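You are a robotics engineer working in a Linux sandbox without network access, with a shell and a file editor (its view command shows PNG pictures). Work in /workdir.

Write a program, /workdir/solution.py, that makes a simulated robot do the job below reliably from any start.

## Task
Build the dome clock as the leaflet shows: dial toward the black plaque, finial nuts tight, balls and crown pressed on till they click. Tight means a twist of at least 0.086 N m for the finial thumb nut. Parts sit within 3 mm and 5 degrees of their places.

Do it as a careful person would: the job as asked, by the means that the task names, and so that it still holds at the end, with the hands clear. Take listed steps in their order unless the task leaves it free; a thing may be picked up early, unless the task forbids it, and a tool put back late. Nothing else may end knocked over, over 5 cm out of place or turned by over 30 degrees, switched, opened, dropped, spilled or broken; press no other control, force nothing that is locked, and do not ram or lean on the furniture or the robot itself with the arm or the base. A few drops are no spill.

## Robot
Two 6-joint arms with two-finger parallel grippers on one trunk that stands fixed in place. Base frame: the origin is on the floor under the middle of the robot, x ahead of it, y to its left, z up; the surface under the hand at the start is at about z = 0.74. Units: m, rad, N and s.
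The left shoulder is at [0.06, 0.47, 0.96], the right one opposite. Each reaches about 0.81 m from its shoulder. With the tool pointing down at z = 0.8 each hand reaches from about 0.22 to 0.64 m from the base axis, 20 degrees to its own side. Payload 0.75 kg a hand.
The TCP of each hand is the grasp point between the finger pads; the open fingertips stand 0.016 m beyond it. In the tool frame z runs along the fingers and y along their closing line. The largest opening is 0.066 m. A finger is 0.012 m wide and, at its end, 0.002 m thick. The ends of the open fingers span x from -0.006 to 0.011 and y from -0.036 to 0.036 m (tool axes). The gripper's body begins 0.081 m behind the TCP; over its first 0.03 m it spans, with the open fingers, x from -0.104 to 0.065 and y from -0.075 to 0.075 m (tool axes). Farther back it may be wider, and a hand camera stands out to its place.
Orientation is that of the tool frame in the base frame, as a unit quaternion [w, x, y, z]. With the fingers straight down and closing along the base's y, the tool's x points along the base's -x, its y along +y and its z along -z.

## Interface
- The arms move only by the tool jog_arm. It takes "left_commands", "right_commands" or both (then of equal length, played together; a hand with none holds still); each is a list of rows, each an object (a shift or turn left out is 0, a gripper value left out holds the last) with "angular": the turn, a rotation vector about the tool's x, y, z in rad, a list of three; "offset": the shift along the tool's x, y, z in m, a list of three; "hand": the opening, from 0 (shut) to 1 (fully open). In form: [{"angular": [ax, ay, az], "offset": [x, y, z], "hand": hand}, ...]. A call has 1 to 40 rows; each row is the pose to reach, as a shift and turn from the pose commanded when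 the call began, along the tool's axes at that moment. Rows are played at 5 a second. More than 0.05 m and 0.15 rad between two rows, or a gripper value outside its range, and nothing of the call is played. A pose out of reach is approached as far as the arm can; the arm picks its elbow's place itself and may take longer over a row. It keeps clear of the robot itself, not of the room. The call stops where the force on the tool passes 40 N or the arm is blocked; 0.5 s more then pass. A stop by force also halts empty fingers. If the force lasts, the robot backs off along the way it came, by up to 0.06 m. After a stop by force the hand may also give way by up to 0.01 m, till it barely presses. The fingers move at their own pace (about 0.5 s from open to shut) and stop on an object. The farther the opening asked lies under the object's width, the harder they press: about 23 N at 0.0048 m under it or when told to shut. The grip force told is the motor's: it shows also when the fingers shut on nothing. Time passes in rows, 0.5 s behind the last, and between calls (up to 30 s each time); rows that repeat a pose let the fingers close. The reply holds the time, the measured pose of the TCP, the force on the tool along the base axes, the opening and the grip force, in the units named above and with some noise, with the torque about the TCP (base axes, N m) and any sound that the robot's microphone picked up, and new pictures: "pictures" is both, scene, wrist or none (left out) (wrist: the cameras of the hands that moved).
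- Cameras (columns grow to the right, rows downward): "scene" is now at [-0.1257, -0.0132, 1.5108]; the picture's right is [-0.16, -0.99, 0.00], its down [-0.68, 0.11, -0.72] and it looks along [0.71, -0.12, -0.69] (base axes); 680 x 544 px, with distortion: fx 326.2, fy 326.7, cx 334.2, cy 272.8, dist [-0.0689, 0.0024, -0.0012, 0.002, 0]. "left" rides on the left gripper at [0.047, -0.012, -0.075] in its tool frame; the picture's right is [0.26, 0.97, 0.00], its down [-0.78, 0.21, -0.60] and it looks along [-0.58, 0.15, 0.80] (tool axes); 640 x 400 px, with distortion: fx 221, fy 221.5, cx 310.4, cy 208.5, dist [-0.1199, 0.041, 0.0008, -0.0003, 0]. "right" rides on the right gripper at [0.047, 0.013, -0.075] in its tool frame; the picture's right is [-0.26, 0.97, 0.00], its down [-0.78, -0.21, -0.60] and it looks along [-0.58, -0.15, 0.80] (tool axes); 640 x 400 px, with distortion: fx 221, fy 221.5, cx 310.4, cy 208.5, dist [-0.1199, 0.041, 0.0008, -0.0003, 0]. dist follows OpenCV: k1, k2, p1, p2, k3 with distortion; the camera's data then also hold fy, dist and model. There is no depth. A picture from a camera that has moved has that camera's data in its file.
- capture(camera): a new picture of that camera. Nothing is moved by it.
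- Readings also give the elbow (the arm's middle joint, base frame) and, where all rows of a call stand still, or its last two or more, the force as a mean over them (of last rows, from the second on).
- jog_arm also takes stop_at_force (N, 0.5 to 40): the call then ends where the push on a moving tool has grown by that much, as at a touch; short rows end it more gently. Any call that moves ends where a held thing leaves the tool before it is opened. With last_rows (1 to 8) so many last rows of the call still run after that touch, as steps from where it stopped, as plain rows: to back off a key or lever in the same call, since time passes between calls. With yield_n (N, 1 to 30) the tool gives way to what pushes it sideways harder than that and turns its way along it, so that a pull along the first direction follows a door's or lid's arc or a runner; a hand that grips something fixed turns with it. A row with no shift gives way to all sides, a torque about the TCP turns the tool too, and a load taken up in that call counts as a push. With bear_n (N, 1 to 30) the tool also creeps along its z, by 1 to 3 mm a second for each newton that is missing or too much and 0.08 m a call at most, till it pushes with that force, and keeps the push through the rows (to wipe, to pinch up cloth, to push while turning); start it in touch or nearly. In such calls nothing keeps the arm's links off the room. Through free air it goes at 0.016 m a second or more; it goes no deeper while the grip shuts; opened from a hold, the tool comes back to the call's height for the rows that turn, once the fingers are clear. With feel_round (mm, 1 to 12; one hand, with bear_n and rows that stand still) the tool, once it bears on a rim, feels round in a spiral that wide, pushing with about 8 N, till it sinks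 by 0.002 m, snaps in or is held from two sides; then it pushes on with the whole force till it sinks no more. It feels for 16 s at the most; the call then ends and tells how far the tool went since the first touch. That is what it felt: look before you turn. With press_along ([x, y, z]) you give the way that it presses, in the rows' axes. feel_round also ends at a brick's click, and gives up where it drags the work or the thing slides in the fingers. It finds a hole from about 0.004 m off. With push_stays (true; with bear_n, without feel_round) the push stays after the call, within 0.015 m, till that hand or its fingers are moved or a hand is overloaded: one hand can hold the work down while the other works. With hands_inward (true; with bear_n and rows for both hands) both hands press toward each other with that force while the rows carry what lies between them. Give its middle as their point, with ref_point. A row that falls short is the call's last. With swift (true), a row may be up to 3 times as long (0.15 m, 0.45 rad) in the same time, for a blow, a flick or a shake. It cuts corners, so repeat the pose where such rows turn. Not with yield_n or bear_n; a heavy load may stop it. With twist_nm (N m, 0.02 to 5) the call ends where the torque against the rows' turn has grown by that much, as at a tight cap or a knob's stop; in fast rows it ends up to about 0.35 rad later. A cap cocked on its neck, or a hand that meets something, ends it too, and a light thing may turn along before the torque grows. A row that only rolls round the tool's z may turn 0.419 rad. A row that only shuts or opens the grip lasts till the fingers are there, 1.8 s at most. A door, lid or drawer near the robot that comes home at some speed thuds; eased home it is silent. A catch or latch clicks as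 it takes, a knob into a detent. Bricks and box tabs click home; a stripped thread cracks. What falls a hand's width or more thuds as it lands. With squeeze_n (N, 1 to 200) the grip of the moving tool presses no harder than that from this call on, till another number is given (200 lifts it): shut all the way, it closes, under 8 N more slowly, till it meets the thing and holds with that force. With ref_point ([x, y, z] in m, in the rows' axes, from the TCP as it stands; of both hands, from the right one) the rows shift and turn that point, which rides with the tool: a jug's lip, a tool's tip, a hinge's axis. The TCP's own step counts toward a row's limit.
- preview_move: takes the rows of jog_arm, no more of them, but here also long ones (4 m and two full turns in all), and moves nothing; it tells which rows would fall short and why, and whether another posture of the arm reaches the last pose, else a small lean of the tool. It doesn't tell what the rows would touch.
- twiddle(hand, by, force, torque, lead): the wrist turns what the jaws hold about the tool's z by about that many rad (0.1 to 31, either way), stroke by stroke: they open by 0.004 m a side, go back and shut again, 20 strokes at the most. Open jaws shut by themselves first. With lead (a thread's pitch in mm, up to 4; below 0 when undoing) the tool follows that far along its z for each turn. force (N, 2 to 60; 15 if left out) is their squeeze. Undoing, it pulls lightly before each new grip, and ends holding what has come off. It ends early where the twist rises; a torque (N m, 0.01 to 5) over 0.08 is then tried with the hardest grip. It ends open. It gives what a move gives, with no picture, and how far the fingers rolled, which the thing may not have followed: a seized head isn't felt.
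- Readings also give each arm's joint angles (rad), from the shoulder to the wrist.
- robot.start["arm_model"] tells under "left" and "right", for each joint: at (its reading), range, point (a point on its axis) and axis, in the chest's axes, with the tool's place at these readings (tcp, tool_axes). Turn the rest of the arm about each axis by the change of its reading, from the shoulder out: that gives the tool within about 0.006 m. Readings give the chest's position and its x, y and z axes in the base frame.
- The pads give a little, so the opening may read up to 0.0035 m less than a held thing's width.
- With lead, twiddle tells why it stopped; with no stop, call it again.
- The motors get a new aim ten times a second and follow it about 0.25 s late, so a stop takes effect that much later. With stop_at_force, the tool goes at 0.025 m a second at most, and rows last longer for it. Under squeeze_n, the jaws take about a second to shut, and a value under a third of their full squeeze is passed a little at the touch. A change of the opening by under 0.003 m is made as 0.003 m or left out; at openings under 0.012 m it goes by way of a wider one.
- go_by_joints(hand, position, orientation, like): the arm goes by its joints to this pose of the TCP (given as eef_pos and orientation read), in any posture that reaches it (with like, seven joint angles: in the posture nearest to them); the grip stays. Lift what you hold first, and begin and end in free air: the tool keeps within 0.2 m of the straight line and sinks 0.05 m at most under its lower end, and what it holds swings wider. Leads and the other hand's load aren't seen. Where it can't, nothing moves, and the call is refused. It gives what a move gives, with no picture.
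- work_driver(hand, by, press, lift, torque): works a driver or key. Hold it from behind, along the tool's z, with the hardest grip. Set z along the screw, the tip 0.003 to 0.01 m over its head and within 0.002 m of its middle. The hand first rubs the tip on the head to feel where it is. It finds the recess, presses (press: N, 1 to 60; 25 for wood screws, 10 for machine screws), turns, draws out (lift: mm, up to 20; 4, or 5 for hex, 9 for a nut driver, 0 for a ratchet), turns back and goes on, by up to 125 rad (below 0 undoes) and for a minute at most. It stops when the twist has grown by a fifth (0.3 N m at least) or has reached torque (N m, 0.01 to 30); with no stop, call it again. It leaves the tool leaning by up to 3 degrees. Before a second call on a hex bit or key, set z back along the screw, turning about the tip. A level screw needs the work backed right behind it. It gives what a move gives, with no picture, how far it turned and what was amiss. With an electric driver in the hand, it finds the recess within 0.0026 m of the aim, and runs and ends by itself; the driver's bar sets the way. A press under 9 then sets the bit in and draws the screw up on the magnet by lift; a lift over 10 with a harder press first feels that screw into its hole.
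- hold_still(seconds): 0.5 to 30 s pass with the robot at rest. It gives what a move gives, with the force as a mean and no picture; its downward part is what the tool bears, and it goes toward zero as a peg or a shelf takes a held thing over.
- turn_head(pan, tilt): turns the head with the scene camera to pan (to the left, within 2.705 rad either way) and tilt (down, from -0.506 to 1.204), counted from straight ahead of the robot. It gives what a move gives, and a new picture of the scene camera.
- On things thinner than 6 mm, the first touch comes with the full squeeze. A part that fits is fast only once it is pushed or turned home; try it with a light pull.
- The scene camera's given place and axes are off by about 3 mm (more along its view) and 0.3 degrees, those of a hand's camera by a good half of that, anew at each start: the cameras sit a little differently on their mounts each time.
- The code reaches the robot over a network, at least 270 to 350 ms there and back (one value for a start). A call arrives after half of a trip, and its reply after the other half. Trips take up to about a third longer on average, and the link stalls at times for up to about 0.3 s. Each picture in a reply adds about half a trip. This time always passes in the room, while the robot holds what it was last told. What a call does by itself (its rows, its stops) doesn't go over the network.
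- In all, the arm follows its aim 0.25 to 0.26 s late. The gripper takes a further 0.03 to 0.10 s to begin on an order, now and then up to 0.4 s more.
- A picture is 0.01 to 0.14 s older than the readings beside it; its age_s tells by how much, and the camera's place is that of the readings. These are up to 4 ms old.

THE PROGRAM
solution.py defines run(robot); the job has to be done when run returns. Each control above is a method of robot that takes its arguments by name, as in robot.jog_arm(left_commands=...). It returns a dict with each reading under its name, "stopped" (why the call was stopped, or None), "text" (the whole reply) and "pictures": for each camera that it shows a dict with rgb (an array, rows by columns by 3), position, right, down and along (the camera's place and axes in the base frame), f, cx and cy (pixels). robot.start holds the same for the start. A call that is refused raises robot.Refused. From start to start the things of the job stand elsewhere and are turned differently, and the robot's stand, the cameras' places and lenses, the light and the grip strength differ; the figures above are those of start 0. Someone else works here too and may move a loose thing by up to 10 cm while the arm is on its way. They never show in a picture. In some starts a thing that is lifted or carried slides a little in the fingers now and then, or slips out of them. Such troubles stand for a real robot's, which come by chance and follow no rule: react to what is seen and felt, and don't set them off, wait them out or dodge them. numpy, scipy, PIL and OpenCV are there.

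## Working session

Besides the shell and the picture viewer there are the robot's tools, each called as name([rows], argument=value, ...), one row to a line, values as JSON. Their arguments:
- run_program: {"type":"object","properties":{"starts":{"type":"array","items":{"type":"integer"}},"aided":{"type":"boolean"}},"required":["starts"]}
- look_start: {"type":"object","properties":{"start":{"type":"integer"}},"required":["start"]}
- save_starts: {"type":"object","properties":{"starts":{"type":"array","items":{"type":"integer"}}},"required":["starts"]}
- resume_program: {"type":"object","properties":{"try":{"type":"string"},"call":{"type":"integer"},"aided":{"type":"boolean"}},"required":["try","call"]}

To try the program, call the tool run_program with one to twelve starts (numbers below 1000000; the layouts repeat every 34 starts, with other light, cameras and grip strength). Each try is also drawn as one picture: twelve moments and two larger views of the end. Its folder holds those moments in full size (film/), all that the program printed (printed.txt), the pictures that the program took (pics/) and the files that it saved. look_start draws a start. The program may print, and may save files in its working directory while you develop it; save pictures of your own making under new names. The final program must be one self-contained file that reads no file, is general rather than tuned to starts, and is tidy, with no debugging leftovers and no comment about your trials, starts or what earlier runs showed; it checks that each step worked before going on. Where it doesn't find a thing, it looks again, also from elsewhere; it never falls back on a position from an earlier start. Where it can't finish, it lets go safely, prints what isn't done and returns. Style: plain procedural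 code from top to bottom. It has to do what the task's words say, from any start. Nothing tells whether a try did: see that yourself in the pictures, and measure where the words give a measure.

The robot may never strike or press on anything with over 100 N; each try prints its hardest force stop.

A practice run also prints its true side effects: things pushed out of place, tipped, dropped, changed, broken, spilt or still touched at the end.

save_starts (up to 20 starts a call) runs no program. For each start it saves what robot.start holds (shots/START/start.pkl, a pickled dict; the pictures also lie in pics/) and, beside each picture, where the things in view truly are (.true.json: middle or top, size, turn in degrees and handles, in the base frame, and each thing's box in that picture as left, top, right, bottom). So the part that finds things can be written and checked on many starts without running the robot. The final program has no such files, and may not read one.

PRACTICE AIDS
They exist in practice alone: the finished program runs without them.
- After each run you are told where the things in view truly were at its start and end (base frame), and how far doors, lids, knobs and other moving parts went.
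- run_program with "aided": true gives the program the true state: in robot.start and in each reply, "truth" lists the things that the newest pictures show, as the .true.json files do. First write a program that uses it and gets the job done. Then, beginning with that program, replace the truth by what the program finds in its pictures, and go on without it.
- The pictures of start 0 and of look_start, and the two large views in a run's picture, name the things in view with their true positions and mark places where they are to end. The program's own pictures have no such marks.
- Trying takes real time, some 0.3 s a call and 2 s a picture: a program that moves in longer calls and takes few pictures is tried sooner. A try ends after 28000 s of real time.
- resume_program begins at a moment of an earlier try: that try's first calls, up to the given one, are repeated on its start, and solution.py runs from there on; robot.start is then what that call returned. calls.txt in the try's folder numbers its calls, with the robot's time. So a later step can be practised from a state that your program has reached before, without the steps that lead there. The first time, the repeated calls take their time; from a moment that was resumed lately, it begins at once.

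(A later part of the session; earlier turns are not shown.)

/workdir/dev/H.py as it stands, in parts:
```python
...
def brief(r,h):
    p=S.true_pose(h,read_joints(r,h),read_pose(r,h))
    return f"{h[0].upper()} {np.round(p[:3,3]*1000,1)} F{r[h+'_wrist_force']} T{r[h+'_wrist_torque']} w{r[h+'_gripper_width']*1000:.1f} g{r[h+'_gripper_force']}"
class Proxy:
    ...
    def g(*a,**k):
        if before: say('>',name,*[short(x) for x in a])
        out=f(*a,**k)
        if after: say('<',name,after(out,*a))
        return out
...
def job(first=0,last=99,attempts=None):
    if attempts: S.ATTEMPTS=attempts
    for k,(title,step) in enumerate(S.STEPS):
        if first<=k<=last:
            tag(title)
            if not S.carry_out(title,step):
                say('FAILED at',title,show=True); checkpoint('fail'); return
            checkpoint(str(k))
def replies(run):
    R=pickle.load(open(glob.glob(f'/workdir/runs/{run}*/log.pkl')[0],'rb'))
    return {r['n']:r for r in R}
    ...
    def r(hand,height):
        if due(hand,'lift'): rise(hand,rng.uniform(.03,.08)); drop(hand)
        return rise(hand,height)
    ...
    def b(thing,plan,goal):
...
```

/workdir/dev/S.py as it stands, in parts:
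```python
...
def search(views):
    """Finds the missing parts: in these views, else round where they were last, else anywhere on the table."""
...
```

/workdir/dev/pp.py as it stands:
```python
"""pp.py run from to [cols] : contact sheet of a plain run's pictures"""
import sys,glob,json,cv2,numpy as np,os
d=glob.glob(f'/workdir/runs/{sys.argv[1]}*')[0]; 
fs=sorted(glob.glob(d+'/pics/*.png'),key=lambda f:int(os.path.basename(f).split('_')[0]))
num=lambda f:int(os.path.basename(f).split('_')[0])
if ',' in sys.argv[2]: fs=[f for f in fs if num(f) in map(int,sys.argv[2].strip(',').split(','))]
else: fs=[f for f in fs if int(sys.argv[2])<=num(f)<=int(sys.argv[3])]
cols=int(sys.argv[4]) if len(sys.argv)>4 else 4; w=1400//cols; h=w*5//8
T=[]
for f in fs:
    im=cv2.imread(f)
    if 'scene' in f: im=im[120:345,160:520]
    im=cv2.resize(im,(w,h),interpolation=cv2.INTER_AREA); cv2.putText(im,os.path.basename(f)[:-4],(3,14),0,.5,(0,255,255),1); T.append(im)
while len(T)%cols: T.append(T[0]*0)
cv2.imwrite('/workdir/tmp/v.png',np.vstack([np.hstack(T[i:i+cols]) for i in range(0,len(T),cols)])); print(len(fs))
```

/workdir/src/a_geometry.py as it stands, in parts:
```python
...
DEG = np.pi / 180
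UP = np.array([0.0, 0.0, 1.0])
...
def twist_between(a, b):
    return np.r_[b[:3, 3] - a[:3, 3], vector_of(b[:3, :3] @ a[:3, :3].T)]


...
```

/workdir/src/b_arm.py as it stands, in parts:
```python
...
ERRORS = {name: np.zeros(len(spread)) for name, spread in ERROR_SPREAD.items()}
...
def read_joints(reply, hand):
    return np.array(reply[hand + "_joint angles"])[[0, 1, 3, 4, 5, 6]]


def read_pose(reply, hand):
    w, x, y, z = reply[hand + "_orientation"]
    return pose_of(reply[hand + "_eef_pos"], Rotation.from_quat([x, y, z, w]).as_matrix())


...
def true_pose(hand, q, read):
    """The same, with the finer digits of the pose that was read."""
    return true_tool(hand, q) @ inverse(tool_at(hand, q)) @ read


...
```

View /workdir/tmp/v.png

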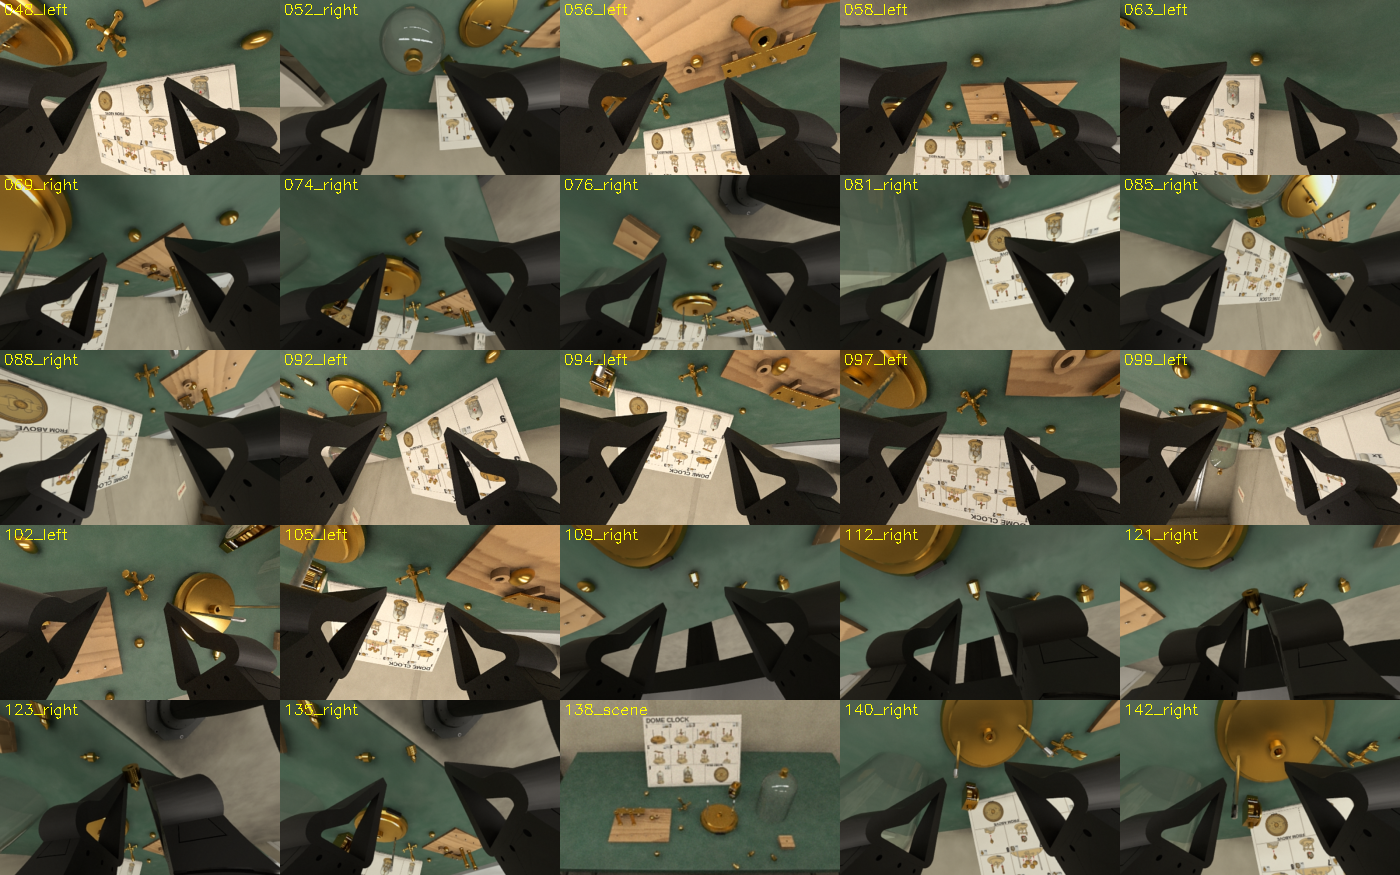

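```bash
cd /workdir/dev; timeout 550 python dry.py -v 12 8 2>&1 | cut -c1-900; cd ..; for r in 416 420; do ls runs/044_start$r/pics/*scene.png | xargs -n1 basename | tr '\n' ' '; echo; done; grep -l "" runs/04[0-3]_start*/log.txt | sed 's/.*start\([0-9]*\).*/\1/' | awk '{printf "%s:%s ", $1, $1%34}'
```

```text
12 ok sim 1599 cpu [7, 0, 7, 0, 1, 1, 11, 1, 0, 0, 0] downs 3 drags 1 maxc 3.3 [ 0.35 -0.01] 112
   take base l lean15 c0.2;   drag [0.39 0.03] 172 -> [ 0.35 -0.01] 112; take crown r lean30 c3.3;   down [ 0.28 -0.13] tilt90; take pendulum l lean15 c0.3; EXAM [0.26 0.04] l65/29/177 r-85/44/177 l150/64/177 l10/64/177; take ball 2 l lean40 c1.7; EXAM [0.57 0.28] l-114/23/129 l106/23/129 l-173/38/129 l-69/58/129; take ball 4 l lean15 c1.3; EXAM [0.35 0.46] l46/23/129 l106/23/129 l-133/38/129 l-29/58/129; take ball 3 l lean30 c1.2; EXAM [0.43 0.47] l66/23/129 l126/23/129 l-14/23/129 l-109/58/129; take ball 1 l lean15 c1.5; take pillar 2 l lean15 c0.2; take pillar 1 l lean30 c0.7; take platform l lean15 c0.8; take nut 2 r lean15 c0.5;   down [ 0.45 -0.32] tilt90; take nut 2 r lean50 c2.4; take nut 2 l lean0 c0.5; take nut 1 r lean15 c2.6;   down [ 0.45 -0.31] tilt90; take nut 1 r lean50 c2.4; take nut 1 r lean0 c0.5; take movement r lean15 c0.3; take crown r lean40 c2.1; take dome r lean4
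8 ok sim 1683 cpu [14, 0, 7, 0, 1, 1, 10, 1, 4, 1, 0] downs 5 drags 1 maxc 3.1 [ 0.31 -0.01] -56
   take movement l lean0 c0.1;   down [0.37 0.22] tilt0; take nut 2 r lean30 c2.9;   down [0.28 0.13] tilt90; take base l lean15 c0.3;   drag [0.5  0.11] -41 -> [ 0.31 -0.01] -56; take pendulum l lean15 c0.2; EXAM [0.3  0.19] l151/58/129 l11/58/129 l105/29/177 l-109/58/129; take ball 3 l lean30 c1.0; EXAM [0.43 0.27] l145/29/177 l45/29/177 l-109/58/129 l-54/44/177; take ball 1 l lean15 c1.1; EXAM [0.53 0.26] l66/23/129 l-114/23/129 l-173/38/129 l106/23/129; take ball 2 l lean15 c1.2; EXAM [0.27 0.49] l-55/29/177 l65/29/177 l167/77/129 l85/29/177; take ball 4 l lean15 c1.3; take pillar 2 l lean15 c0.2; take pillar 1 l lean15 c0.5; take platform l lean15 c0.7; take nut 2 l lean0 c0.4;   down [0.43 0.09] tilt90; take nut 2 l lean40 c2.8; take nut 2 l lean0 c0.4; take nut 1 r lean0 c0.7;   down [ 0.46 -0.09] tilt90; take nut 1 l lean40 c3.1; take nut 1 r lean0 c0.4; take movement l lean0 c0.
000_scene.png 006_scene.png 1144_scene.png 1167_scene.png 1190_scene.png 1213_scene.png 1236_scene.png 1259_scene.png 1282_scene.png 1305_scene.png 1328_scene.png 137_scene.png 167_scene.png 196_scene.png 225_scene.png 257_scene.png 288_scene.png 449_scene.png 777_scene.png 
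000_scene.png 006_scene.png 097_scene.png 1106_scene.png 1176_scene.png 127_scene.png 1286_scene.png 1311_scene.png 1334_scene.png 1359_scene.png 1382_scene.png 1407_scene.png 1432_scene.png 156_scene.png 187_scene.png 218_scene.png 250_scene.png 681_scene.png 786_scene.png 
376:2 377:3 378:4 379:5 380:6 381:7 382:8 383:9 384:10 385:11 386:12 387:13 388:14 389:15 390:16 391:17 392:18 393:19 394:20 395:21 396:22 397:23 398:24 399:25 400:26 401:27 402:28 403:29 404:30 405:31 406:32 407:33 408:0 409:1 410:2 411:3 
```

```bash
cd /workdir; python dev/pp.py 044_start420 97 160 4; awk '$1>=78 && $1<=110' runs/044_start420/calls.txt | tr '\n' ';'
```

```text
17
78 199.4 s jog_arm;79 201.4 s jog_arm;80 202.5 s jog_arm;81 204.1 s jog_arm;82 205.4 s jog_arm;83 206.8 s jog_arm;84 208.0 s jog_arm;85 209.5 s jog_arm;86 212.5 s jog_arm;87 213.5 s go_by_joints;88 214.8 s jog_arm;89 216.4 s jog_arm;90 218.0 s jog_arm;91 220.1 s jog_arm;92 221.4 s go_by_joints;93 222.4 s jog_arm;94 225.6 s go_by_joints;95 226.6 s jog_arm;96 229.4 s go_by_joints;97 232.2 s go_by_joints;98 233.3 s jog_arm;99 235.4 s go_by_joints;100 236.5 s jog_arm;101 242.0 s go_by_joints;102 243.3 s turn_head;103 246.9 s go_by_joints;104 248.0 s jog_arm;105 250.1 s jog_arm;106 251.1 s jog_arm;107 253.0 s jog_arm;108 254.4 s jog_arm;109 255.9 s jog_arm;110 257.1 s jog_arm;
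```

View /workdir/tmp/v.png

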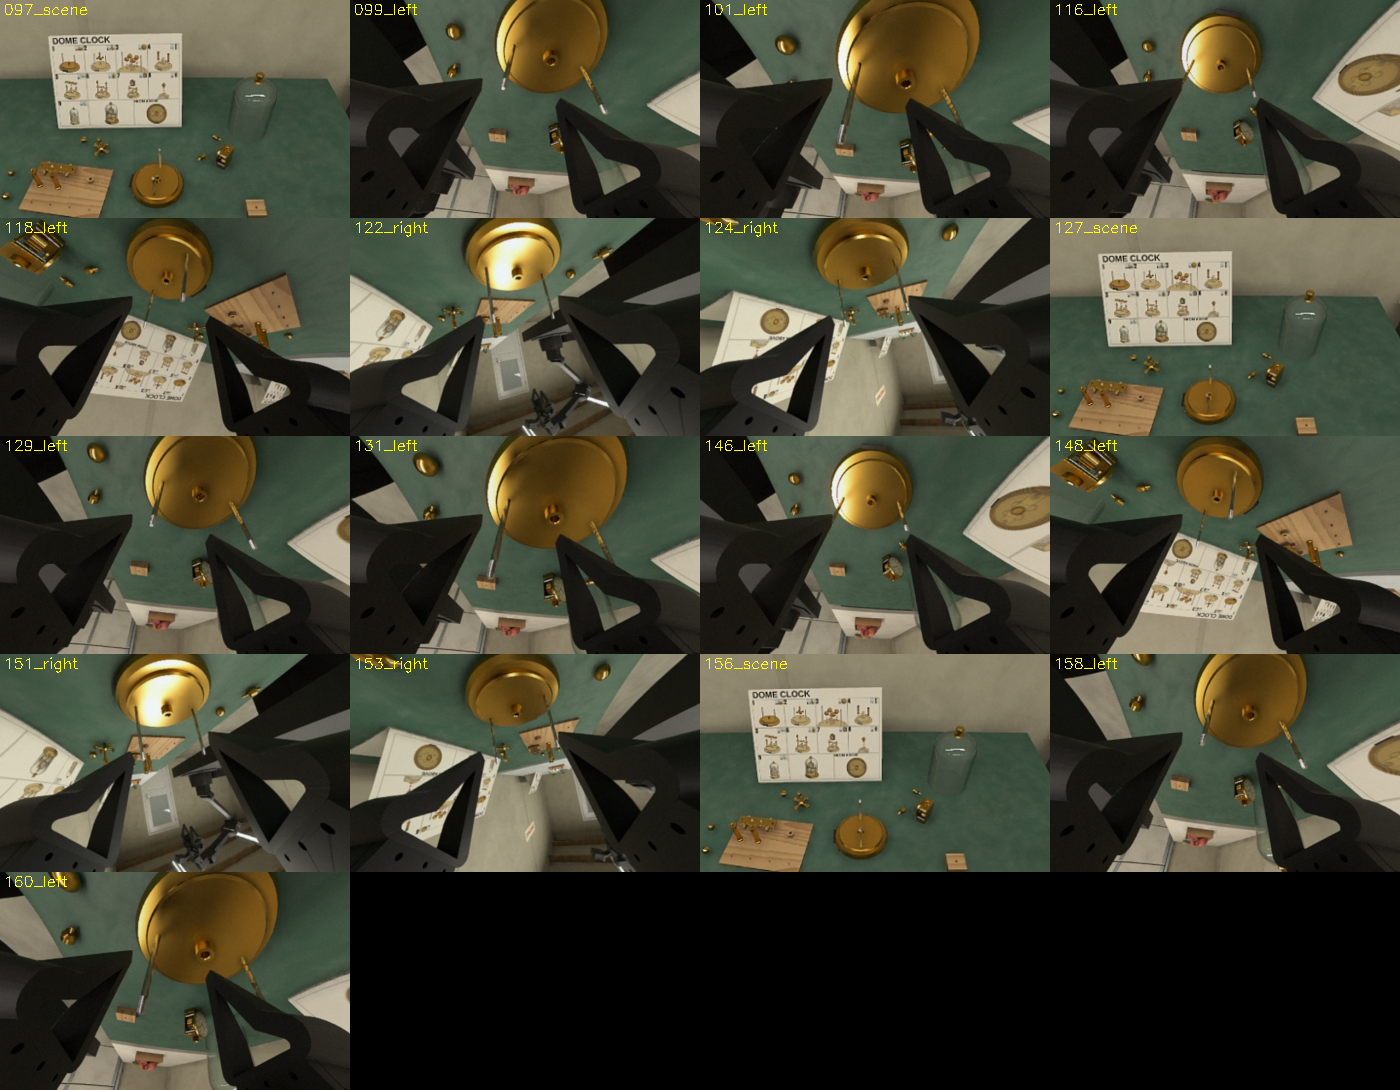

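```bash
cd /workdir; cat > solution.py <<'EOF'
import sys; sys.path.insert(0,'/workdir/dev')
from H import *
@guarded
def run(robot):
    job(0,1,attempts=3)
EOF
for r in runs/044_start4*; do echo $r $(ls $r/pics/*scene.png | xargs -n1 basename | sed 's/_scene.png//' | sort -n | awk '$1<420' | tr '\n' ' '); done
```

```text
runs/044_start412 000 006 121 154
runs/044_start413 000 006 138 174 175 176 177 178 179 180 181 182
runs/044_start414 000 006 205 237 267 396
runs/044_start415 000 006 132 166
runs/044_start416 000 006 137 167 196 225 257 288
runs/044_start417 000 006 107 138 169 199
runs/044_start418 000 006 108 140 169 202 234
runs/044_start419 000 006 139 172 203
runs/044_start420 000 006 097 127 156 187 218 250
runs/044_start421 000 006 159 195
runs/044_start422 000 006 137 175
runs/044_start423 000 006 095 134 165
```

run_program(starts=[413,416,420], aided=true)

```text
start 413: the program ran to its end; ended at 271 s after 125 calls; force stops 0; side effects: none; picture: runs/045_start413/film.png
truly, at the start (base frame, m): clock base middle [0.528, -0.096, 0.796], turned -90.0 degrees; pendulum middle [0.64, 0.065, 0.772], turned -57.0 degrees; clock pillar middle [0.5, 0.3, 0.783], turned -90.0 degrees; clock pillar middle [0.5, 0.244, 0.783], turned -90.0 degrees; clock platform middle [0.558, 0.265, 0.766], turned -90.0 degrees; clock movement middle [0.673, -0.171, 0.776], turned 145.0 degrees; glass dome middle [0.574, -0.317, 0.851], turned -62.0 degrees; pendulum ball middle [0.36, 0.138, 0.749], turned -135.0 degrees; pendulum ball middle [0.479, 0.056, 0.749], turned 159.0 degrees; pendulum ball middle [0.525, 0.174, 0.757], turned -151.0 degrees; pendulum ball middle [0.675, 0.217, 0.749], turned 22.0 degrees; finial thumb nut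 middle [0.405, -0.133, 0.748], turned 173.0 degrees; finial thumb nut middle [0.347, -0.278, 0.748], turned 20.0 degrees; clock crown middle [0.361, -0.202, 0.748], turned -57.0 degrees; crown block middle [0.41, -0.34, 0.749], turned -90.0 degrees; clock parts board middle [0.5, 0.215, 0.751], turned -90.0 degrees
truly, at the end (base frame, m): clock base middle [0.405, 0.011, 0.796], turned -116.0 degrees; pendulum middle [0.64, 0.065, 0.772], turned -57.0 degrees; clock pillar middle [0.5, 0.3, 0.783], turned -90.0 degrees; clock pillar middle [0.5, 0.244, 0.783], turned -90.0 degrees; clock platform middle [0.558, 0.265, 0.766], turned -90.0 degrees; clock movement middle [0.673, -0.171, 0.776], turned 145.0 degrees; glass dome middle [0.574, -0.317, 0.851], turned -62.0 degrees; pendulum ball middle [0.36, 0.138, 0.749], turned -135.0 degrees; pendulum ball middle [0.48, 0.057, 0.749], turned 159.0 degrees; pendulum ball middle [0.525, 0.174, 0.757], turned -151.0 degrees; pendulum ball middle [0.675, 0.217, 0.749], turned 22.0 degrees; finial thumb nut middle [0.32, -0.141, 0.748], turned -40.0 degrees; finial thumb nut middle [0.347, -0.278, 0.748], turned 20.0 degrees; clock crown middle [0.361, -0.202, 0.748], turned -57.0 degrees; clock parts board middle [0.5, 0.215, 0.751], turned -90.0 degrees; crown block middle [0.41, -0.34, 0.749], turned -90.0 degrees
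calls 125 sim 270 real 178

start 416: the program ran to its end; ended at 666 s after 333 calls; force stops 0; side effects: none; picture: runs/045_start416/film.png
truly, at the start (base frame, m): clock base middle [0.497, 0.106, 0.796], turned -41.0 degrees; pendulum middle [0.556, 0.366, 0.772], turned -99.0 degrees; clock pillar middle [0.4, 0.5, 0.783], turned -90.0 degrees; clock pillar middle [0.4, 0.444, 0.783], turned -90.0 degrees; clock platform middle [0.458, 0.465, 0.766], turned -90.0 degrees; clock movement middle [0.287, 0.031, 0.776], turned 37.0 degrees; glass dome middle [0.465, -0.253, 0.851], turned -159.0 degrees; pendulum ball middle [0.43, 0.27, 0.749], turned 83.0 degrees; pendulum ball middle [0.531, 0.264, 0.749], turned -111.0 degrees; pendulum ball middle [0.297, 0.191, 0.749], turned -143.0 degrees; pendulum ball middle [0.266, 0.491, 0.749], turned 123.0 degrees; finial thumb nut middle [0.466, -0.092, 0.748], turned -163.0 degrees; finial thumb nut middle [0.225, -0.088, 0.748], turned -72.0 degrees; clock crown middle [0.328, -0.219, 0.748], turned -122.0 degrees; crown block middle [0.31, -0.14, 0.749], turned -90.0 degrees; clock parts board middle [0.4, 0.415, 0.751], turned -90.0 degrees
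truly, at the end (base frame, m): clock base middle [0.317, -0.008, 0.796], turned -57.0 degrees; pendulum middle [0.556, 0.366, 0.772], turned -99.0 degrees; clock pillar middle [0.4, 0.5, 0.783], turned -90.0 degrees; clock pillar middle [0.4, 0.444, 0.783], turned -90.0 degrees; clock platform middle [0.458, 0.465, 0.766], turned -90.0 degrees; clock movement middle [0.365, 0.22, 0.776], turned 61.0 degrees; glass dome middle [0.465, -0.253, 0.851], turned -159.0 degrees; pendulum ball middle [0.43, 0.27, 0.749], turned 83.0 degrees; pendulum ball middle [0.531, 0.264, 0.749], turned -111.0 degrees; pendulum ball middle [0.297, 0.191, 0.749], turned -143.0 degrees; pendulum ball middle [0.266, 0.491, 0.749], turned 123.0 degrees; finial thumb nut middle [0.466, -0.092, 0.748], turned -163.0 degrees; finial thumb nut middle [0.265, 0.135, 0.748], turned 105.0 degrees; clock crown middle [0.328, -0.219, 0.748], turned -122.0 degrees; crown block middle [0.31, -0.14, 0.749], turned -90.0 degrees; clock parts board middle [0.4, 0.415, 0.751], turned -90.0 degrees
!! 227 At placing the base: the base is not where it was.
calls 333 sim 665 real 397

start 420: the program ran to its end; ended at 410 s after 197 calls; force stops 0; side effects: none; picture: runs/045_start420/film.png
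truly, at the start (base frame, m): clock base middle [0.392, 0.031, 0.796], turned 172.0 degrees; pendulum middle [0.521, 0.209, 0.772], turned 101.0 degrees; clock pillar middle [0.387, 0.372, 0.783], turned -98.0 degrees; clock pillar middle [0.38, 0.317, 0.783], turned -98.0 degrees; clock platform middle [0.44, 0.33, 0.766], turned -98.0 degrees; clock movement middle [0.478, -0.171, 0.776], turned 145.0 degrees; glass dome middle [0.633, -0.269, 0.851], turned -78.0 degrees; pendulum ball middle [0.43, 0.474, 0.749], turned 40.0 degrees; pendulum ball middle [0.258, 0.04, 0.749], turned -6.0 degrees; pendulum ball middle [0.346, 0.463, 0.749], turned 121.0 degrees; pendulum ball middle [0.566, 0.276, 0.749], turned -46.0 degrees; finial thumb nut middle [0.537, -0.074, 0.748], turned 97.0 degrees; finial thumb nut middle [0.493, -0.102, 0.748], turned 136.0 degrees; clock crown middle [0.237, -0.023, 0.748], turned 57.0 degrees; clock parts board middle [0.376, 0.288, 0.751], turned -98.0 degrees; crown block middle [0.31, -0.24, 0.749], turned -90.0 degrees
truly, at the end (base frame, m): clock base middle [0.395, 0.016, 0.796], turned 178.0 degrees; pendulum middle [0.521, 0.209, 0.772], turned 101.0 degrees; clock pillar middle [0.387, 0.372, 0.783], turned -98.0 degrees; clock pillar middle [0.38, 0.317, 0.783], turned -98.0 degrees; clock platform middle [0.44, 0.33, 0.766], turned -98.0 degrees; clock movement middle [0.478, -0.171, 0.776], turned 145.0 degrees; glass dome middle [0.633, -0.269, 0.851], turned -78.0 degrees; pendulum ball middle [0.43, 0.474, 0.749], turned 40.0 degrees; pendulum ball middle [0.258, 0.04, 0.749], turned -6.0 degrees; pendulum ball middle [0.346, 0.463, 0.749], turned 121.0 degrees; pendulum ball middle [0.566, 0.276, 0.749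], turned -46.0 degrees; finial thumb nut middle [0.537, -0.074, 0.748], turned 97.0 degrees; finial thumb nut middle [0.493, -0.102, 0.748], turned 136.0 degrees; clock crown middle [0.237, -0.023, 0.748], turned 57.0 degrees; clock parts board middle [0.376, 0.288, 0.751], turned -98.0 degrees; leaflet middle [0.725, 0.166, 0.873], turned -89.0 degrees
calls 197 sim 410 real 247
```

```bash
cd /workdir; grep -n -A24 "^> drag" runs/045_start420/log.txt | head -52 | cut -c1-230 | grep -v "< notice"; echo; grep -h -A22 "^> drag" runs/045_start416/log.txt | grep -E "drag|leav|slid|block|stop|pose is" | cut -c1-260 | head -20
```

```text
230:> drag <l c0.2 lean15>
231-  59  143.8/108 go_by_0 L [363.6  38.1 867.3] F[-2.4, 3.7, 0.0] T[0.03, 0.03, 0.01] w66.0 g0.0   
232-  60  144.8/108 jog_ar1 L [364.1  37.1 867.4] F[-3.9, 4.1, 0.2] T[0.05, -0.01, 0.02] w66.0 g0.0 {'pictures': 'wrist'}  
234-  61  146.8/109 jog_ar4 L [365.4  37.1 823.2] F[0.0, -0.2, 1.2] T[0.03, 0.05, 0.0] w66.0 g0.1   
235-  62  147.8/110 jog_ar1 L [365.3  37.4 822.7] F[1.3, -1.5, 2.0] T[0.05, 0.08, 0.0] w66.0 g0.2 {'pictures': 'wrist'}  
237-  63  149.6/110 jog_ar3 L [375.   37.1 804.6] F[-3.6, 2.8, 0.2] T[0.05, 0.04, 0.03] w66.0 g0.0   
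238-  64  150.8/111 jog_ar2 L [376.   36.2 799. ] F[-3.5, 3.3, 0.5] T[0.07, 0.02, 0.01] w66.0 g0.0   
239-  65  152.2/111 jog_ar3 L [376.6  35.6 792.7] F[-2.9, 2.4, 1.2] T[0.04, 0.06, -0.01] w66.0 g0.0   
240-  66  153.5/111 jog_ar2 L [377.9  34.2 790. ] F[-1.6, 1.4, 1.3] T[0.06, 0.03, -0.01] w66.0 g0.1   
241-< lower True miss [-2.   1.7 -2.4]
242-  67  154.9/112 jog_ar2 L [376.6  34.2 789.5] F[-3.5, 2.9, 3.0] T[0.07, 0.29, 0.01] w60.1 g23.3   
243-  68  158.2/114 jog_ar10 L [353.6  27.3 789.3] F[-0.3, 1.6, 3.9] T[0.0, -0.2, 0.05] w4.6 g22.7  stopped in row 10 (left hand): the held thing left the tool; the commanded pose is now the measured one ['stopped in row 10 (left 
244-  69  159.3/114 go_by_0 L [353.6  27.3 789.3] F[0.0, 1.1, 2.1] T[0.01, -0.16, 0.04] w4.6 g23.6   
245-  70  160.5/115 jog_ar2 L [353.5  27.3 789.3] F[-0.5, 0.1, 2.1] T[0.01, -0.15, 0.11] w4.6 g22.8   
246-  71  162.1/116 jog_ar2 L [354.4  27.  789.4] F[0.8, -1.4, -0.5] T[0.09, 0.07, 0.01] w65.7 g0.1   
247-  72  163.8/116 jog_ar4 L [354.7  27.4 800.4] F[1.1, -1.1, -1.3] T[-0.04, 0.0, -0.02] w65.7 g0.1   
248-  73  165.8/117 jog_ar6 L [353.8  28.3 868.3] F[0.4, -0.4, -2.2] T[0.02, -0.08, -0.02] w65.7 g0.0   
249-> settle_base 0.6981
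250-  74  167.1/117 go_by_0 L [402.5  59.  912.6] F[0.3, 0.0, -1.6] T[-0.06, -0.03, -0.03] w65.7 g0.1   
251-  75  168.1/118 jog_ar1 L [402.8  59.1 913.1] F[0.9, -0.5, -2.2] T[-0.07, -0.03, -0.02] w65.7 g0.0 {'pictures': 'wrist'}  
252-  76  171.3/119 go_by_0 L [335.9  12.3 897.4] F[-1.2, 3.6, -1.0] T[-0.05, 0.04, -0.08] w65.7 g0.2   
253-  77  172.3/120 jog_ar1 L [335.7  12.6 897.2] F[-1.2, 4.5, -0.6] T[-0.02, 0.02, -0.05] w65.7 g0.0 {'pictures': 'wrist'}  
254-  78  175.2/121 go_by_0 L [ 215.3  461.1 1114.9] F[1.3, -1.0, 1.8] T[-0.01, -0.04, 0.06] w65.7 g0.2   
--
272:> drag <r c0.4 lean30>
273-  85  192.3/131 go_by_0 R [371.1  28.1 866.8] F[-3.4, -3.9, 0.7] T[-0.03, 0.06, 0.0] w66.0 g0.1   
274-  86  193.3/132 jog_ar1 R [371.4  28.5 866.9] F[-2.3, -3.5, 1.1] T[0.0, 0.03, -0.01] w66.0 g0.0 {'pictures': 'wrist'}  
276-  87  195.3/133 jog_ar4 R [372.3  28.4 822.3] F[-0.2, 0.3, 1.0] T[-0.05, 0.02, -0.03] w66.0 g0.0   
277-  88  196.4/134 jog_ar1 R [372.3  28.3 822. ] F[0.1, 0.8, 1.9] T[-0.04, 0.05, 0.02] w66.0 g0.2 {'pictures': 'wrist'}  
279-  89  198.0/135 jog_ar2 R [383.   28.  804.8] F[-2.7, -3.3, 2.1] T[-0.05, 0.04, 0.0] w66.0 g0.0   
280-  90  199.5/135 jog_ar3 R [383.9  28.6 799.6] F[-2.2, -2.4, 1.5] T[-0.02, 0.01, -0.01] w66.0 g0.1   
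281-  91  200.9/136 jog_ar3 R [384.4  29.  794.7] F[-1.4, -2.4, 0.9] T[-0.04, 0.03, -0.04] w66.0 g0.1   
282-  92  202.1/137 jog_ar2 R [383.4  27.5 787.8] F[-3.4, -4.2, 1.8] T[0.01, 0.0, 0.01] w66.0 g0.0   
283-< lower True miss [-0.1  0.7 -0.2]
284-  93  203.6/137 jog_ar2 R [383.2  27.7 787.7] F[-1.3, -2.9, 4.3] T[-0.11, 0.09, 0.14] w60.1 g22.8   
285-  94  206.2/139 jog_ar9 R [377.8  24.4 787.4] F[5.4, 2.9, -3.1] T[0.01, 0.11, 0.2] w59.4 g22.0   
286-  95  209.1/141 jog_ar9 R [356.6  36.5 787.8] F[0.5, 1.2, -0.5] T[-0.05, 0.02, -0.01] w4.6 g22.4  stopped in row 9 (right hand): the held thing left the tool; the commanded pose is now the measured one ['stopped in row 9 (righ
287-  96  210.1/141 go_by_0 R [356.6  36.5 787.8] F[0.5, -0.6, 1.4] T[-0.09, 0.04, -0.01] w4.6 g23.0   
288-  97  211.3/142 jog_ar2 R [356.6  36.5 787.8] F[-0.2, 0.4, 0.6] T[-0.1, 0.06, 0.0] w4.6 g22.7   
289-  98  213.0/143 jog_ar2 R [356.4  36.7 787.9] F[0.6, 0.0, 0.7] T[-0.08, 0.02, -0.02] w66.0 g0.2   
290-  99  214.6/143 jog_ar4 R [355.6  35.9 799.5] F[0.0, 1.1, -2.4] T[0.05, 0.01, -0.02] w66.0 g0.1   
291- 100  216.6/144 jog_ar6 R [355.8  35.4 868.2] F[0.2, -0.6, -2.9] T[0.03, -0.04, -0.05] w66.0 g0.0   
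292-> settle_base 0.6981
293- 101  218.4/144 go_by_0 R [380.4   3.1 911.8] F[-3.8, -6.1, 0.2] T[0.02, -0.04, 0.05] w66.0 g0.1   
294- 102  219.4/145 jog_ar1 R [380.5   3.2 911.9] F[-3.5, -5.0, -0.1] T[0.01, -0.03, 0.04] w66.0 g0.1 {'pictures': 'wrist'}  
295- 103  222.3/146 go_by_0 R [443.7 -63.  874.9] F[0.4, -0.1, 2.3] T[-0.04, 0.05, -0.03] w66.0 g0.1   
296- 104  223.3/147 jog_ar1 R [443.5 -63.2 874.4] F[-0.1, 0.7, 1.2] T[-0.06, 0.05, 0.0] w66.0 g0.1 {'pictures': 'wrist'}  
--

> drag <l c0.6 lean30>
 128  259.1/175 jog_ar7 L [413.1  75.1 791.3] F[-2.3, 3.4, 0.8] T[-0.04, 0.01, -0.02] w0.0 g19.0  stopped in row 7 (left hand): the held thing left the tool; the commanded pose is now the measured one ['stopped in row 7 (left hand): the held thing left the too
> drag <l c0.2 lean15>
< notice base block dome crown nut1 nut2
< notice base block crown nut1 nut2
 155  310.0/201 jog_ar7 L [366.1  52.9 790.5] F[-1.3, -1.9, 0.7] T[-0.03, -0.05, 0.05] w0.0 g23.4  stopped in row 7 (left hand): the held thing left the tool; the commanded pose is now the measured one ['stopped in row 7 (left hand): the held thing left the to
> drag <l c0.2 lean15>
< notice base block dome crown
< notice base block crown
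 182  362.0/227 jog_ar7 L [349.   31.2 789.5] F[-0.8, -1.4, 1.1] T[0.03, -0.03, 0.08] w0.0 g20.1  stopped in row 5 (left hand): the held thing left the tool; the commanded pose is now the measured one ['stopped in row 5 (left hand): the held thing left the too
> drag <l c0.2 lean15>
< notice base block dome crown
< notice base block crown
 208  412.1/253 jog_ar8 L [346.3  27.2 791.7] F[-3.2, -0.2, 0.9] T[-0.05, -0.17, 0.08] w4.6 g28.6  stopped in row 8 (left hand): the held thing left the tool; the commanded pose is now the measured one ['stopped in row 8 (left hand): the held thing left the to
> drag <l c0.2 lean15>
< notice block dome crown
< notice board platform movement block pillar1 pillar2 pendulum dome crown nut1 nut2 ball1 ball2 ball3 ball4
< notice board base platform movement block pillar1 pillar2 pendulum dome crown nut1 nut2 ball1 ball2 ball3 ball4
> drag <l c0.2 lean15>
< notice base block dome crown nut2
```

```bash
cd /workdir; cat > tmp/d1.py <<'EOF'
import glob,re,sys
for f in sorted(glob.glob('/workdir/runs/0[34]*_start*/log.txt')):
    if f.split('/')[3][:3]<sys.argv[1]: continue
    L=open(f).read().split('\n'); out=[]
    for i,l in enumerate(L):
        if l.startswith('> drag'):
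            j=next((k for k in range(i+1,len(L)) if L[k].startswith(('> settle','!!'))),len(L))
            seg=L[i:j]; g=[x for x in seg if re.search(r' g[12]\d\.\d',x) and 'jog' in x]
            if not g: out.append('--'); continue
            w=float(re.search(r' w([\d.]+)',g[0]).group(1)); slip=any('left the tool' in x for x in seg)
            m=[x for x in seg if x.startswith('< lower')]
            out.append(f"{'W' if w>40 else 'n'}{len(g)-1}{'!' if slip else ''}({l.split('lean')[1][:-1]})")
    print(f.split('/')[3][:3],f.split('/')[3][9:],' '.join(out),end=' | ')
EOF
python tmp/d1.py 038
```

```text
038 310 -- | 038 314 -- | 038 315 W2!(15) -- -- -- | 038 322 -- | 038 327 n1!(15) -- | 038 328  | 038 329 W5!(30) W3!(15) W2!(15) W3!(15) | 038 330 -- -- | 038 331 W5!(30) W4(15) | 038 332 n1!(15) -- -- | 038 333 -- -- | 038 334 W3!(15) W4!(15) | 039 340 -- -- -- -- | 039 341 -- | 039 342 -- | 039 343  | 039 345 -- | 039 346 -- -- | 039 347 W8(30) | 039 348 W8(30) | 039 362 n7(15) | 039 366 -- | 039 369  | 039 373 W6(15) | 041 376 W7(40) | 041 377  | 041 378 -- | 041 379 W2(15) | 041 380 W2(30) | 041 381 -- | 041 382 W6!(15) W5(15) | 041 383 W5!(15) W3!(15) W3!(15) W3!(15) | 041 384 W1(15) -- | 041 385 -- W2(15) | 041 386 -- W2(15) | 041 387 W5!(15) n0(15) -- -- -- -- | 042 388 -- | 042 389 W7(15) | 042 390 n1!(15) -- | 042 391 W3!(40) W6(30) | 042 392 -- | 042 393 -- | 042 394  | 042 395 W6!(15) W5(15) | 042 396 W3(30) | 042 397 -- | 042 398 n9(50) W2!(15) W2!(15) W2!(15) | 042 399 W7(40) | 043 400 -- | 043 401 W1!(15) -- W0!(15) -- | 043 402 n0(15) W6(15) | 043 403  | 043 404 -- | 043 405 n8(15) | 043 406 n4(30) | 043 407 W6(15) | 043 408 -- -- -- -- | 043 409 W8(30) | 043 410 -- | 043 411  | 045 413 -- | 045 416 W3!(30) W3!(15) W3!(15) W2!(15) -- W3!(15) W3!(15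) W4!(15) | 045 420 W2!(15) W3!(30) W3!(15) W2(30) W3!(30) | 
```

```bash
cd /workdir; cat > tmp/d2.py <<'EOF'
import glob,re,sys,pickle
sys.path.insert(0,'/workdir/dev')
from H import *
for f in sorted(glob.glob('/workdir/runs/0[34]*_start*/log.txt')):
    run=f.split('/')[3]
    if run[:3]<sys.argv[1]: continue
    L=open(f).read().split('\n'); R=None
    for i,l in enumerate(L):
        if l.startswith('> drag'):
            j=next((k for k in range(i+1,len(L)) if L[k].startswith(('> settle','!!'))),len(L))
            seg=L[i:j]; g=[x for x in seg if 'jog' in x and float(re.search(r' g(-?[\d.]+)',x).group(1))>8]
            if len(g)<2: continue
            try: R=R or replies(run)
            except Exception: break
            ns=[int(x.split()[0]) for x in g]; k=next((a for a,x in enumerate(g) if 'left the tool' in x),None)
            h='left' if ' L [' in g[0] else 'right'; r=R[ns[0]]
            for c,e in r['errors'].items(): S.ERRORS[c]=e.copy()
            T=lambda n:S.true_pose(h,read_joints(R[n],h),read_pose(R[n],h))
            a=T(ns[0]); b=T(ns[k if k is not None else -2]); d=b[:3,3]-a[:3,3]; y=a[:3,1]; 
            m=[x for x in seg if x.startswith('< lower')][-1].split('miss')[1]; m=np.array([float(v) for v in m.strip(' []').split()])
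            fw=np.cross(y,UP)
            print(run[2:3]+run[9:],f"w{r[h+'_gripper_width']*1e3:.0f} g{r[h+'_gripper_force']:.0f} l{l.split('lean')[1][:-1]}",'SLIP%d->%.0f'%(k,R[ns[k]][h+'_gripper_width']*1e3) if k is not None else 'ok',f"x{d@fw*1e3:.0f} y{d@y*1e3:.0f} z{d[2]*1e3:.0f} t{twist_between(a,b)[5]/DEG:.0f} m{m@fw:.0f},{m[2]:.0f}",end=' | ')
EOF
python tmp/d2.py 041
```

```text
1376 w60 g29 l40 ok x-170 y125 z-0 t-45 m-1,-3 | 1378 w60 g33 l15 ok x24 y103 z0 t-31 m-1,1 | 1379 w60 g30 l15 ok x-161 y98 z-0 t1 m-1,0 | 1380 w60 g31 l30 ok x46 y137 z-0 t-90 m0,1 | 1381 w60 g33 l30 ok x45 y212 z-0 t15 m-1,0 | 1382 w60 g24 l15 SLIP5->5 x-189 y62 z4 t-14 m-0,0 | 1382 w60 g25 l15 ok x-52 y43 z1 t-45 m-1,-0 | 1383 w60 g27 l15 SLIP4->0 x113 y-130 z3 t-22 m0,0 | 1383 w60 g27 l15 SLIP2->0 x28 y-38 z0 t-21 m1,0 | 1383 w60 g27 l15 SLIP2->0 x34 y-53 z-1 t-28 m-0,-1 | 1383 w60 g27 l15 SLIP2->0 x37 y-47 z1 t-24 m-0,-1 | 1384 w60 g33 l15 ok x45 y-38 z1 t31 m1,1 | 1384 w60 g33 l15 ok x85 y-82 z0 t75 m1,0 | 1385 w60 g33 l15 SLIP3->4 x69 y-71 z-1 t-50 m0,-0 | 1385 w60 g33 l15 ok x-79 y38 z0 t-60 m0,-0 | 1386 w60 g33 l15 SLIP3->4 x12 y-24 z-2 t-55 m0,-0 | 1386 w60 g33 l15 ok x-38 y31 z-0 t-61 m-0,-0 | 1387 w60 g29 l15 SLIP5->32 x46 y-170 z0 t52 m-0,-1 | 2388 w60 g32 l30 ok x-221 y-40 z-0 t-1 m-1,0 | 2389 w60 g25 l15 ok x-191 y8 z1 t0 m0,1 | 2390 w60 g31 l15 SLIP3->0 x-107 y29 z-2 t1 m1,1 | 2390 w60 g30 l15 ok x-54 y27 z-0 t-0 m-0,2 | 2391 w60 g25 l40 SLIP2->4 x-22 y-64 z0 t24 m0,2 | 2391 w60 g25 l30 ok x-89 y-119 z1 t61 m-0,1 | 2392 w60 g34 l30 SLIP5->4 x99 y120 z0 t61 m-0,1 | 2393 w60 g33 l15 ok x56 y-118 z-0 t30 m1,-0 | 2395 w60 g20 l15 SLIP5->0 x131 y-134 z1 t-23 m1,2 | 2395 w60 g20 l15 ok x67 y-68 z-0 t-30 m-1,0 | 2396 w60 g30 l30 ok x-192 y-52 z0 t-15 m-0,-1 | 2397 w60 g33 l30 ok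 x-1 y134 z1 t-75 m0,0 | 2398 w18 g26 l50 ok x-230 y-65 z-1 t1 m-0,-1 | 2398 w60 g26 l15 SLIP1->17 x-8 y10 z2 t-14 m1,0 | 2398 w60 g26 l15 SLIP1->17 x-4 y11 z3 t-14 m-1,-0 | 2398 w60 g26 l15 SLIP1->17 x-4 y15 z2 t-14 m1,1 | 2399 w60 g29 l40 ok x-88 y-169 z-0 t-46 m1,-0 | 3400 w60 g33 l40 ok x-230 y158 z0 t-37 m-0,0 | 3401 w60 g31 l15 SLIP3->4 x-35 y-41 z-1 t-55 m-0,0 | 3401 w60 g31 l15 SLIP1->17 x-3 y12 z2 t-13 m-0,0 | 3401 w60 g31 l15 SLIP3->1 x-3 y-43 z0 t-46 m0,0 | 3401 w17 g31 l15 ok x-56 y30 z0 t-1 m1,1 | 3402 w60 g24 l15 ok x-143 y51 z-0 t0 m-1,1 | 3404 w60 g33 l15 ok x7 y-178 z-0 t60 m1,-0 | 3405 w17 g23 l15 ok x-205 y-135 z-0 t-0 m0,1 | 3406 w17 g30 l30 ok x-174 y-78 z0 t-1 m1,2 | 3407 w60 g25 l15 ok x1 y-141 z0 t31 m0,0 | 3408 w17 g33 l50 ok x-234 y72 z-0 t-1 m-2,-7 | 3408 w60 g33 l15 SLIP2->17 x-1 y12 z0 t-23 m1,1 | 3408 w60 g33 l15 SLIP3->17 x-14 y19 z2 t-54 m0,1 | 3408 w60 g33 l15 ok x-15 y13 z0 t-45 m1,1 | 3409 w60 g24 l30 ok x109 y185 z-0 t31 m-1,-0 | 3410 w60 g34 l40 ok x-168 y124 z-0 t-45 m-1,2 | 5413 w60 g33 l15 SLIP5->4 x-140 y88 z-1 t15 m-0,-1 | 5416 w60 g28 l30 SLIP2->0 x-81 y26 z0 t-6 m-0,-4 | 5416 w60 g28 l15 SLIP2->0 x75 y-51 z3 t-14 m-0,-1 | 5416 w60 g28 l15 SLIP2->0 x42 y-44 z2 t-20 m-0,-2 | 5416 w60 g28 l15 SLIP1->5 x28 y-41 z2 t-17 m-1,-3 | 5416 w60 g28 l15 SLIP2->0 x29 y-37 z1 t-22 m-1,-3 | 5416 w60 g28 l15 SLIP2->0 x36 y-53 z0 t-32 m0,-0 | 5416 w60 g28 l15 SLIP3->0 x-55 y63 z0 t-43 m1,1 | 5420 w60 g23 l15 SLIP1->5 x10 y-22 z-0 t-20 m-1,-2 | 5420 w60 g23 l30 SLIP2->5 x8 y27 z0 t-35 m1,-0 | 5420 w60 g23 l15 SLIP2->5 x3 y-25 z-1 t-29 m-0,-2 | 5420 w60 g23 l30 ok x-1 y1 z-0 t-18 m0,1 | 5420 w60 g24 l30 SLIP2->1 x8 y27 z1 t-35 m0,1 | 
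```

```bash
cd /workdir; ls runs/044_start419/pics/*.png | xargs -n1 basename | sed 's/.png//' | sort -n | tail -150 | head -75 | tr '\n' ' '; cat > tmp/d3.py <<'EOF'
import glob,re
import numpy as np
o=[]
for f in sorted(glob.glob('/workdir/runs/04[123]_start*/log.txt')):
    P={}
    for l in open(f):
        if l.startswith('CHECKPOINT'):
            m=re.search(r'base:l \[\s*([-\d.]+)\s+([-\d.]+)[^\]]*\]y([-\d.]+)',l); P[l.split()[1]]=np.array([float(x) for x in m.groups()])
    if '7' in P and '1' in P: o.append('%.0f/%.0f/%.0f°'%(np.hypot(*(P['6']-P['1'])[:2]),np.hypot(*(P['7']-P['6'])[:2]),(P['7']-P['6'])[2]))
print(' '.join(o))
EOF
python tmp/d3.py
```

```text
573_left 575_scene 577_left 579_left 582_left 590_left 592_left 594_left 614_left 616_left 619_left 627_left 629_left 631_left 657_left 660_left 663_right 665_right 668_left 671_left 674_left 683_left 685_left 687_left 698_left 712_left 720_left 730_left 741_left 755_left 758_right 761_left 765_right 771_scene 773_left 776_left 779_right 781_right 783_right 786_left 788_left 791_right 793_right 796_left 799_right 803_left 807_scene 809_left 812_left 815_right 817_right 819_right 822_left 824_left 827_right 829_right 832_left 835_right 839_left 845_scene 847_left 850_left 853_right 855_right 857_right 860_left 862_left 865_right 867_right 870_left 873_right 877_left 883_scene 885_left 888_left 2/3/1° 1/2/0° 0/4/4° 0/11/7° 0/22/-0° 2/1/-1° 0/7/-6° 1/4/-4° 1/3/1° 0/3/-4° 0/5/-8° 0/7/-6° 1/7/3° 2/1/5° 0/4/-10° 0/6/-8° 1/1/-0° 0/2/3° 1/3/-2° 0/3/-3° 4/3/-2° 0/3/2° 0/26/-25° 1/4/1° 0/4/5° 1/13/-14° 0/5/1° 0/4/1° 1/5/2°
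```

```bash
cd /workdir; python dev/pp.py 044_start419 685,687,698,712,720,730,741,755,758,761,765,783, 0 3
```

```text
12
```

View /workdir/tmp/v.png

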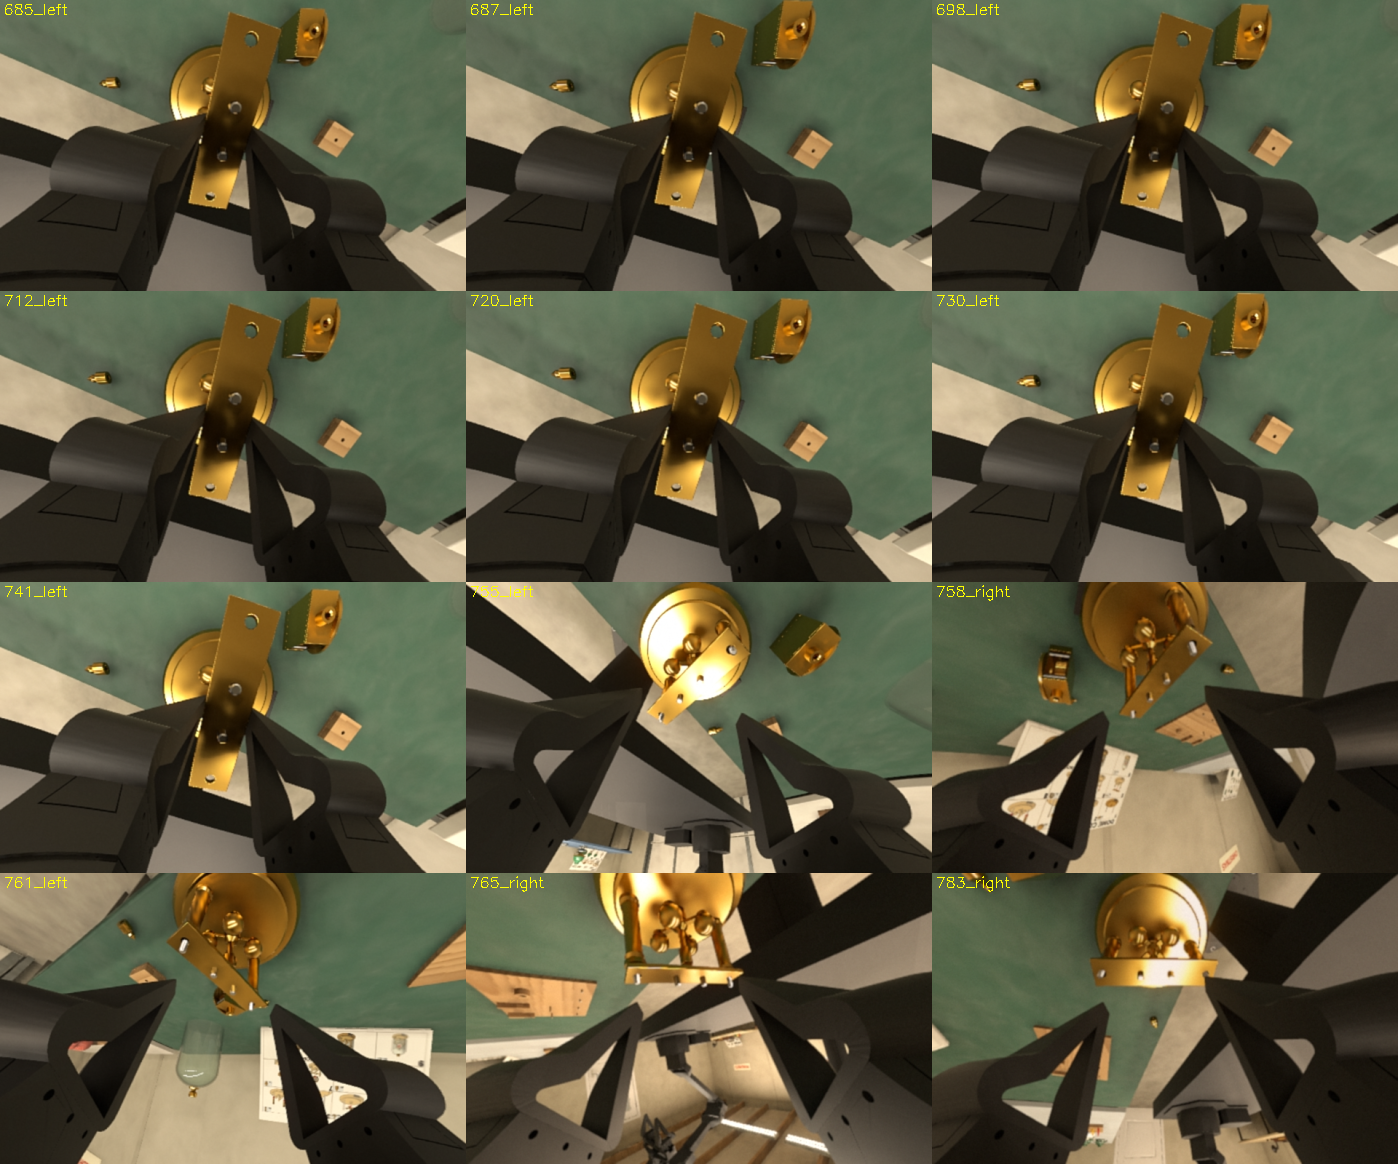

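```bash
cd /workdir; python - <<'EOF'
import cv2,numpy as np
d='runs/044_start419/pics/'
T=[]
for f,(x,y) in (('765_right',(300,100)),('783_right',(310,105)),('761_left',(300,110)),('758_right',(310,110))):
    im=cv2.imread(d+f+'.png')[y-65:y+75,x-110:x+110]; T.append(cv2.resize(im,None,fx=3,fy=3,interpolation=cv2.INTER_CUBIC))
cv2.imwrite('tmp/v.png',np.vstack([np.hstack(T[:2]),np.hstack(T[2:])]))
EOF
for r in runs/04[123]_start*; do awk '/^## the platform/{p=1} /^## the nuts/{p=0} p&&/^< let_down/{printf "%s ", substr($3,1,1)}' $r/log.txt; echo -n "| "; done
```

```text
T | T | | T | | | F T | T | F T | T | T | | T | T | T | T | T | F F F F F F F F F F F F F F T | | T | | T | T | F T | T | T | T | T | | T | T | T | T | T | F T | T | 
```

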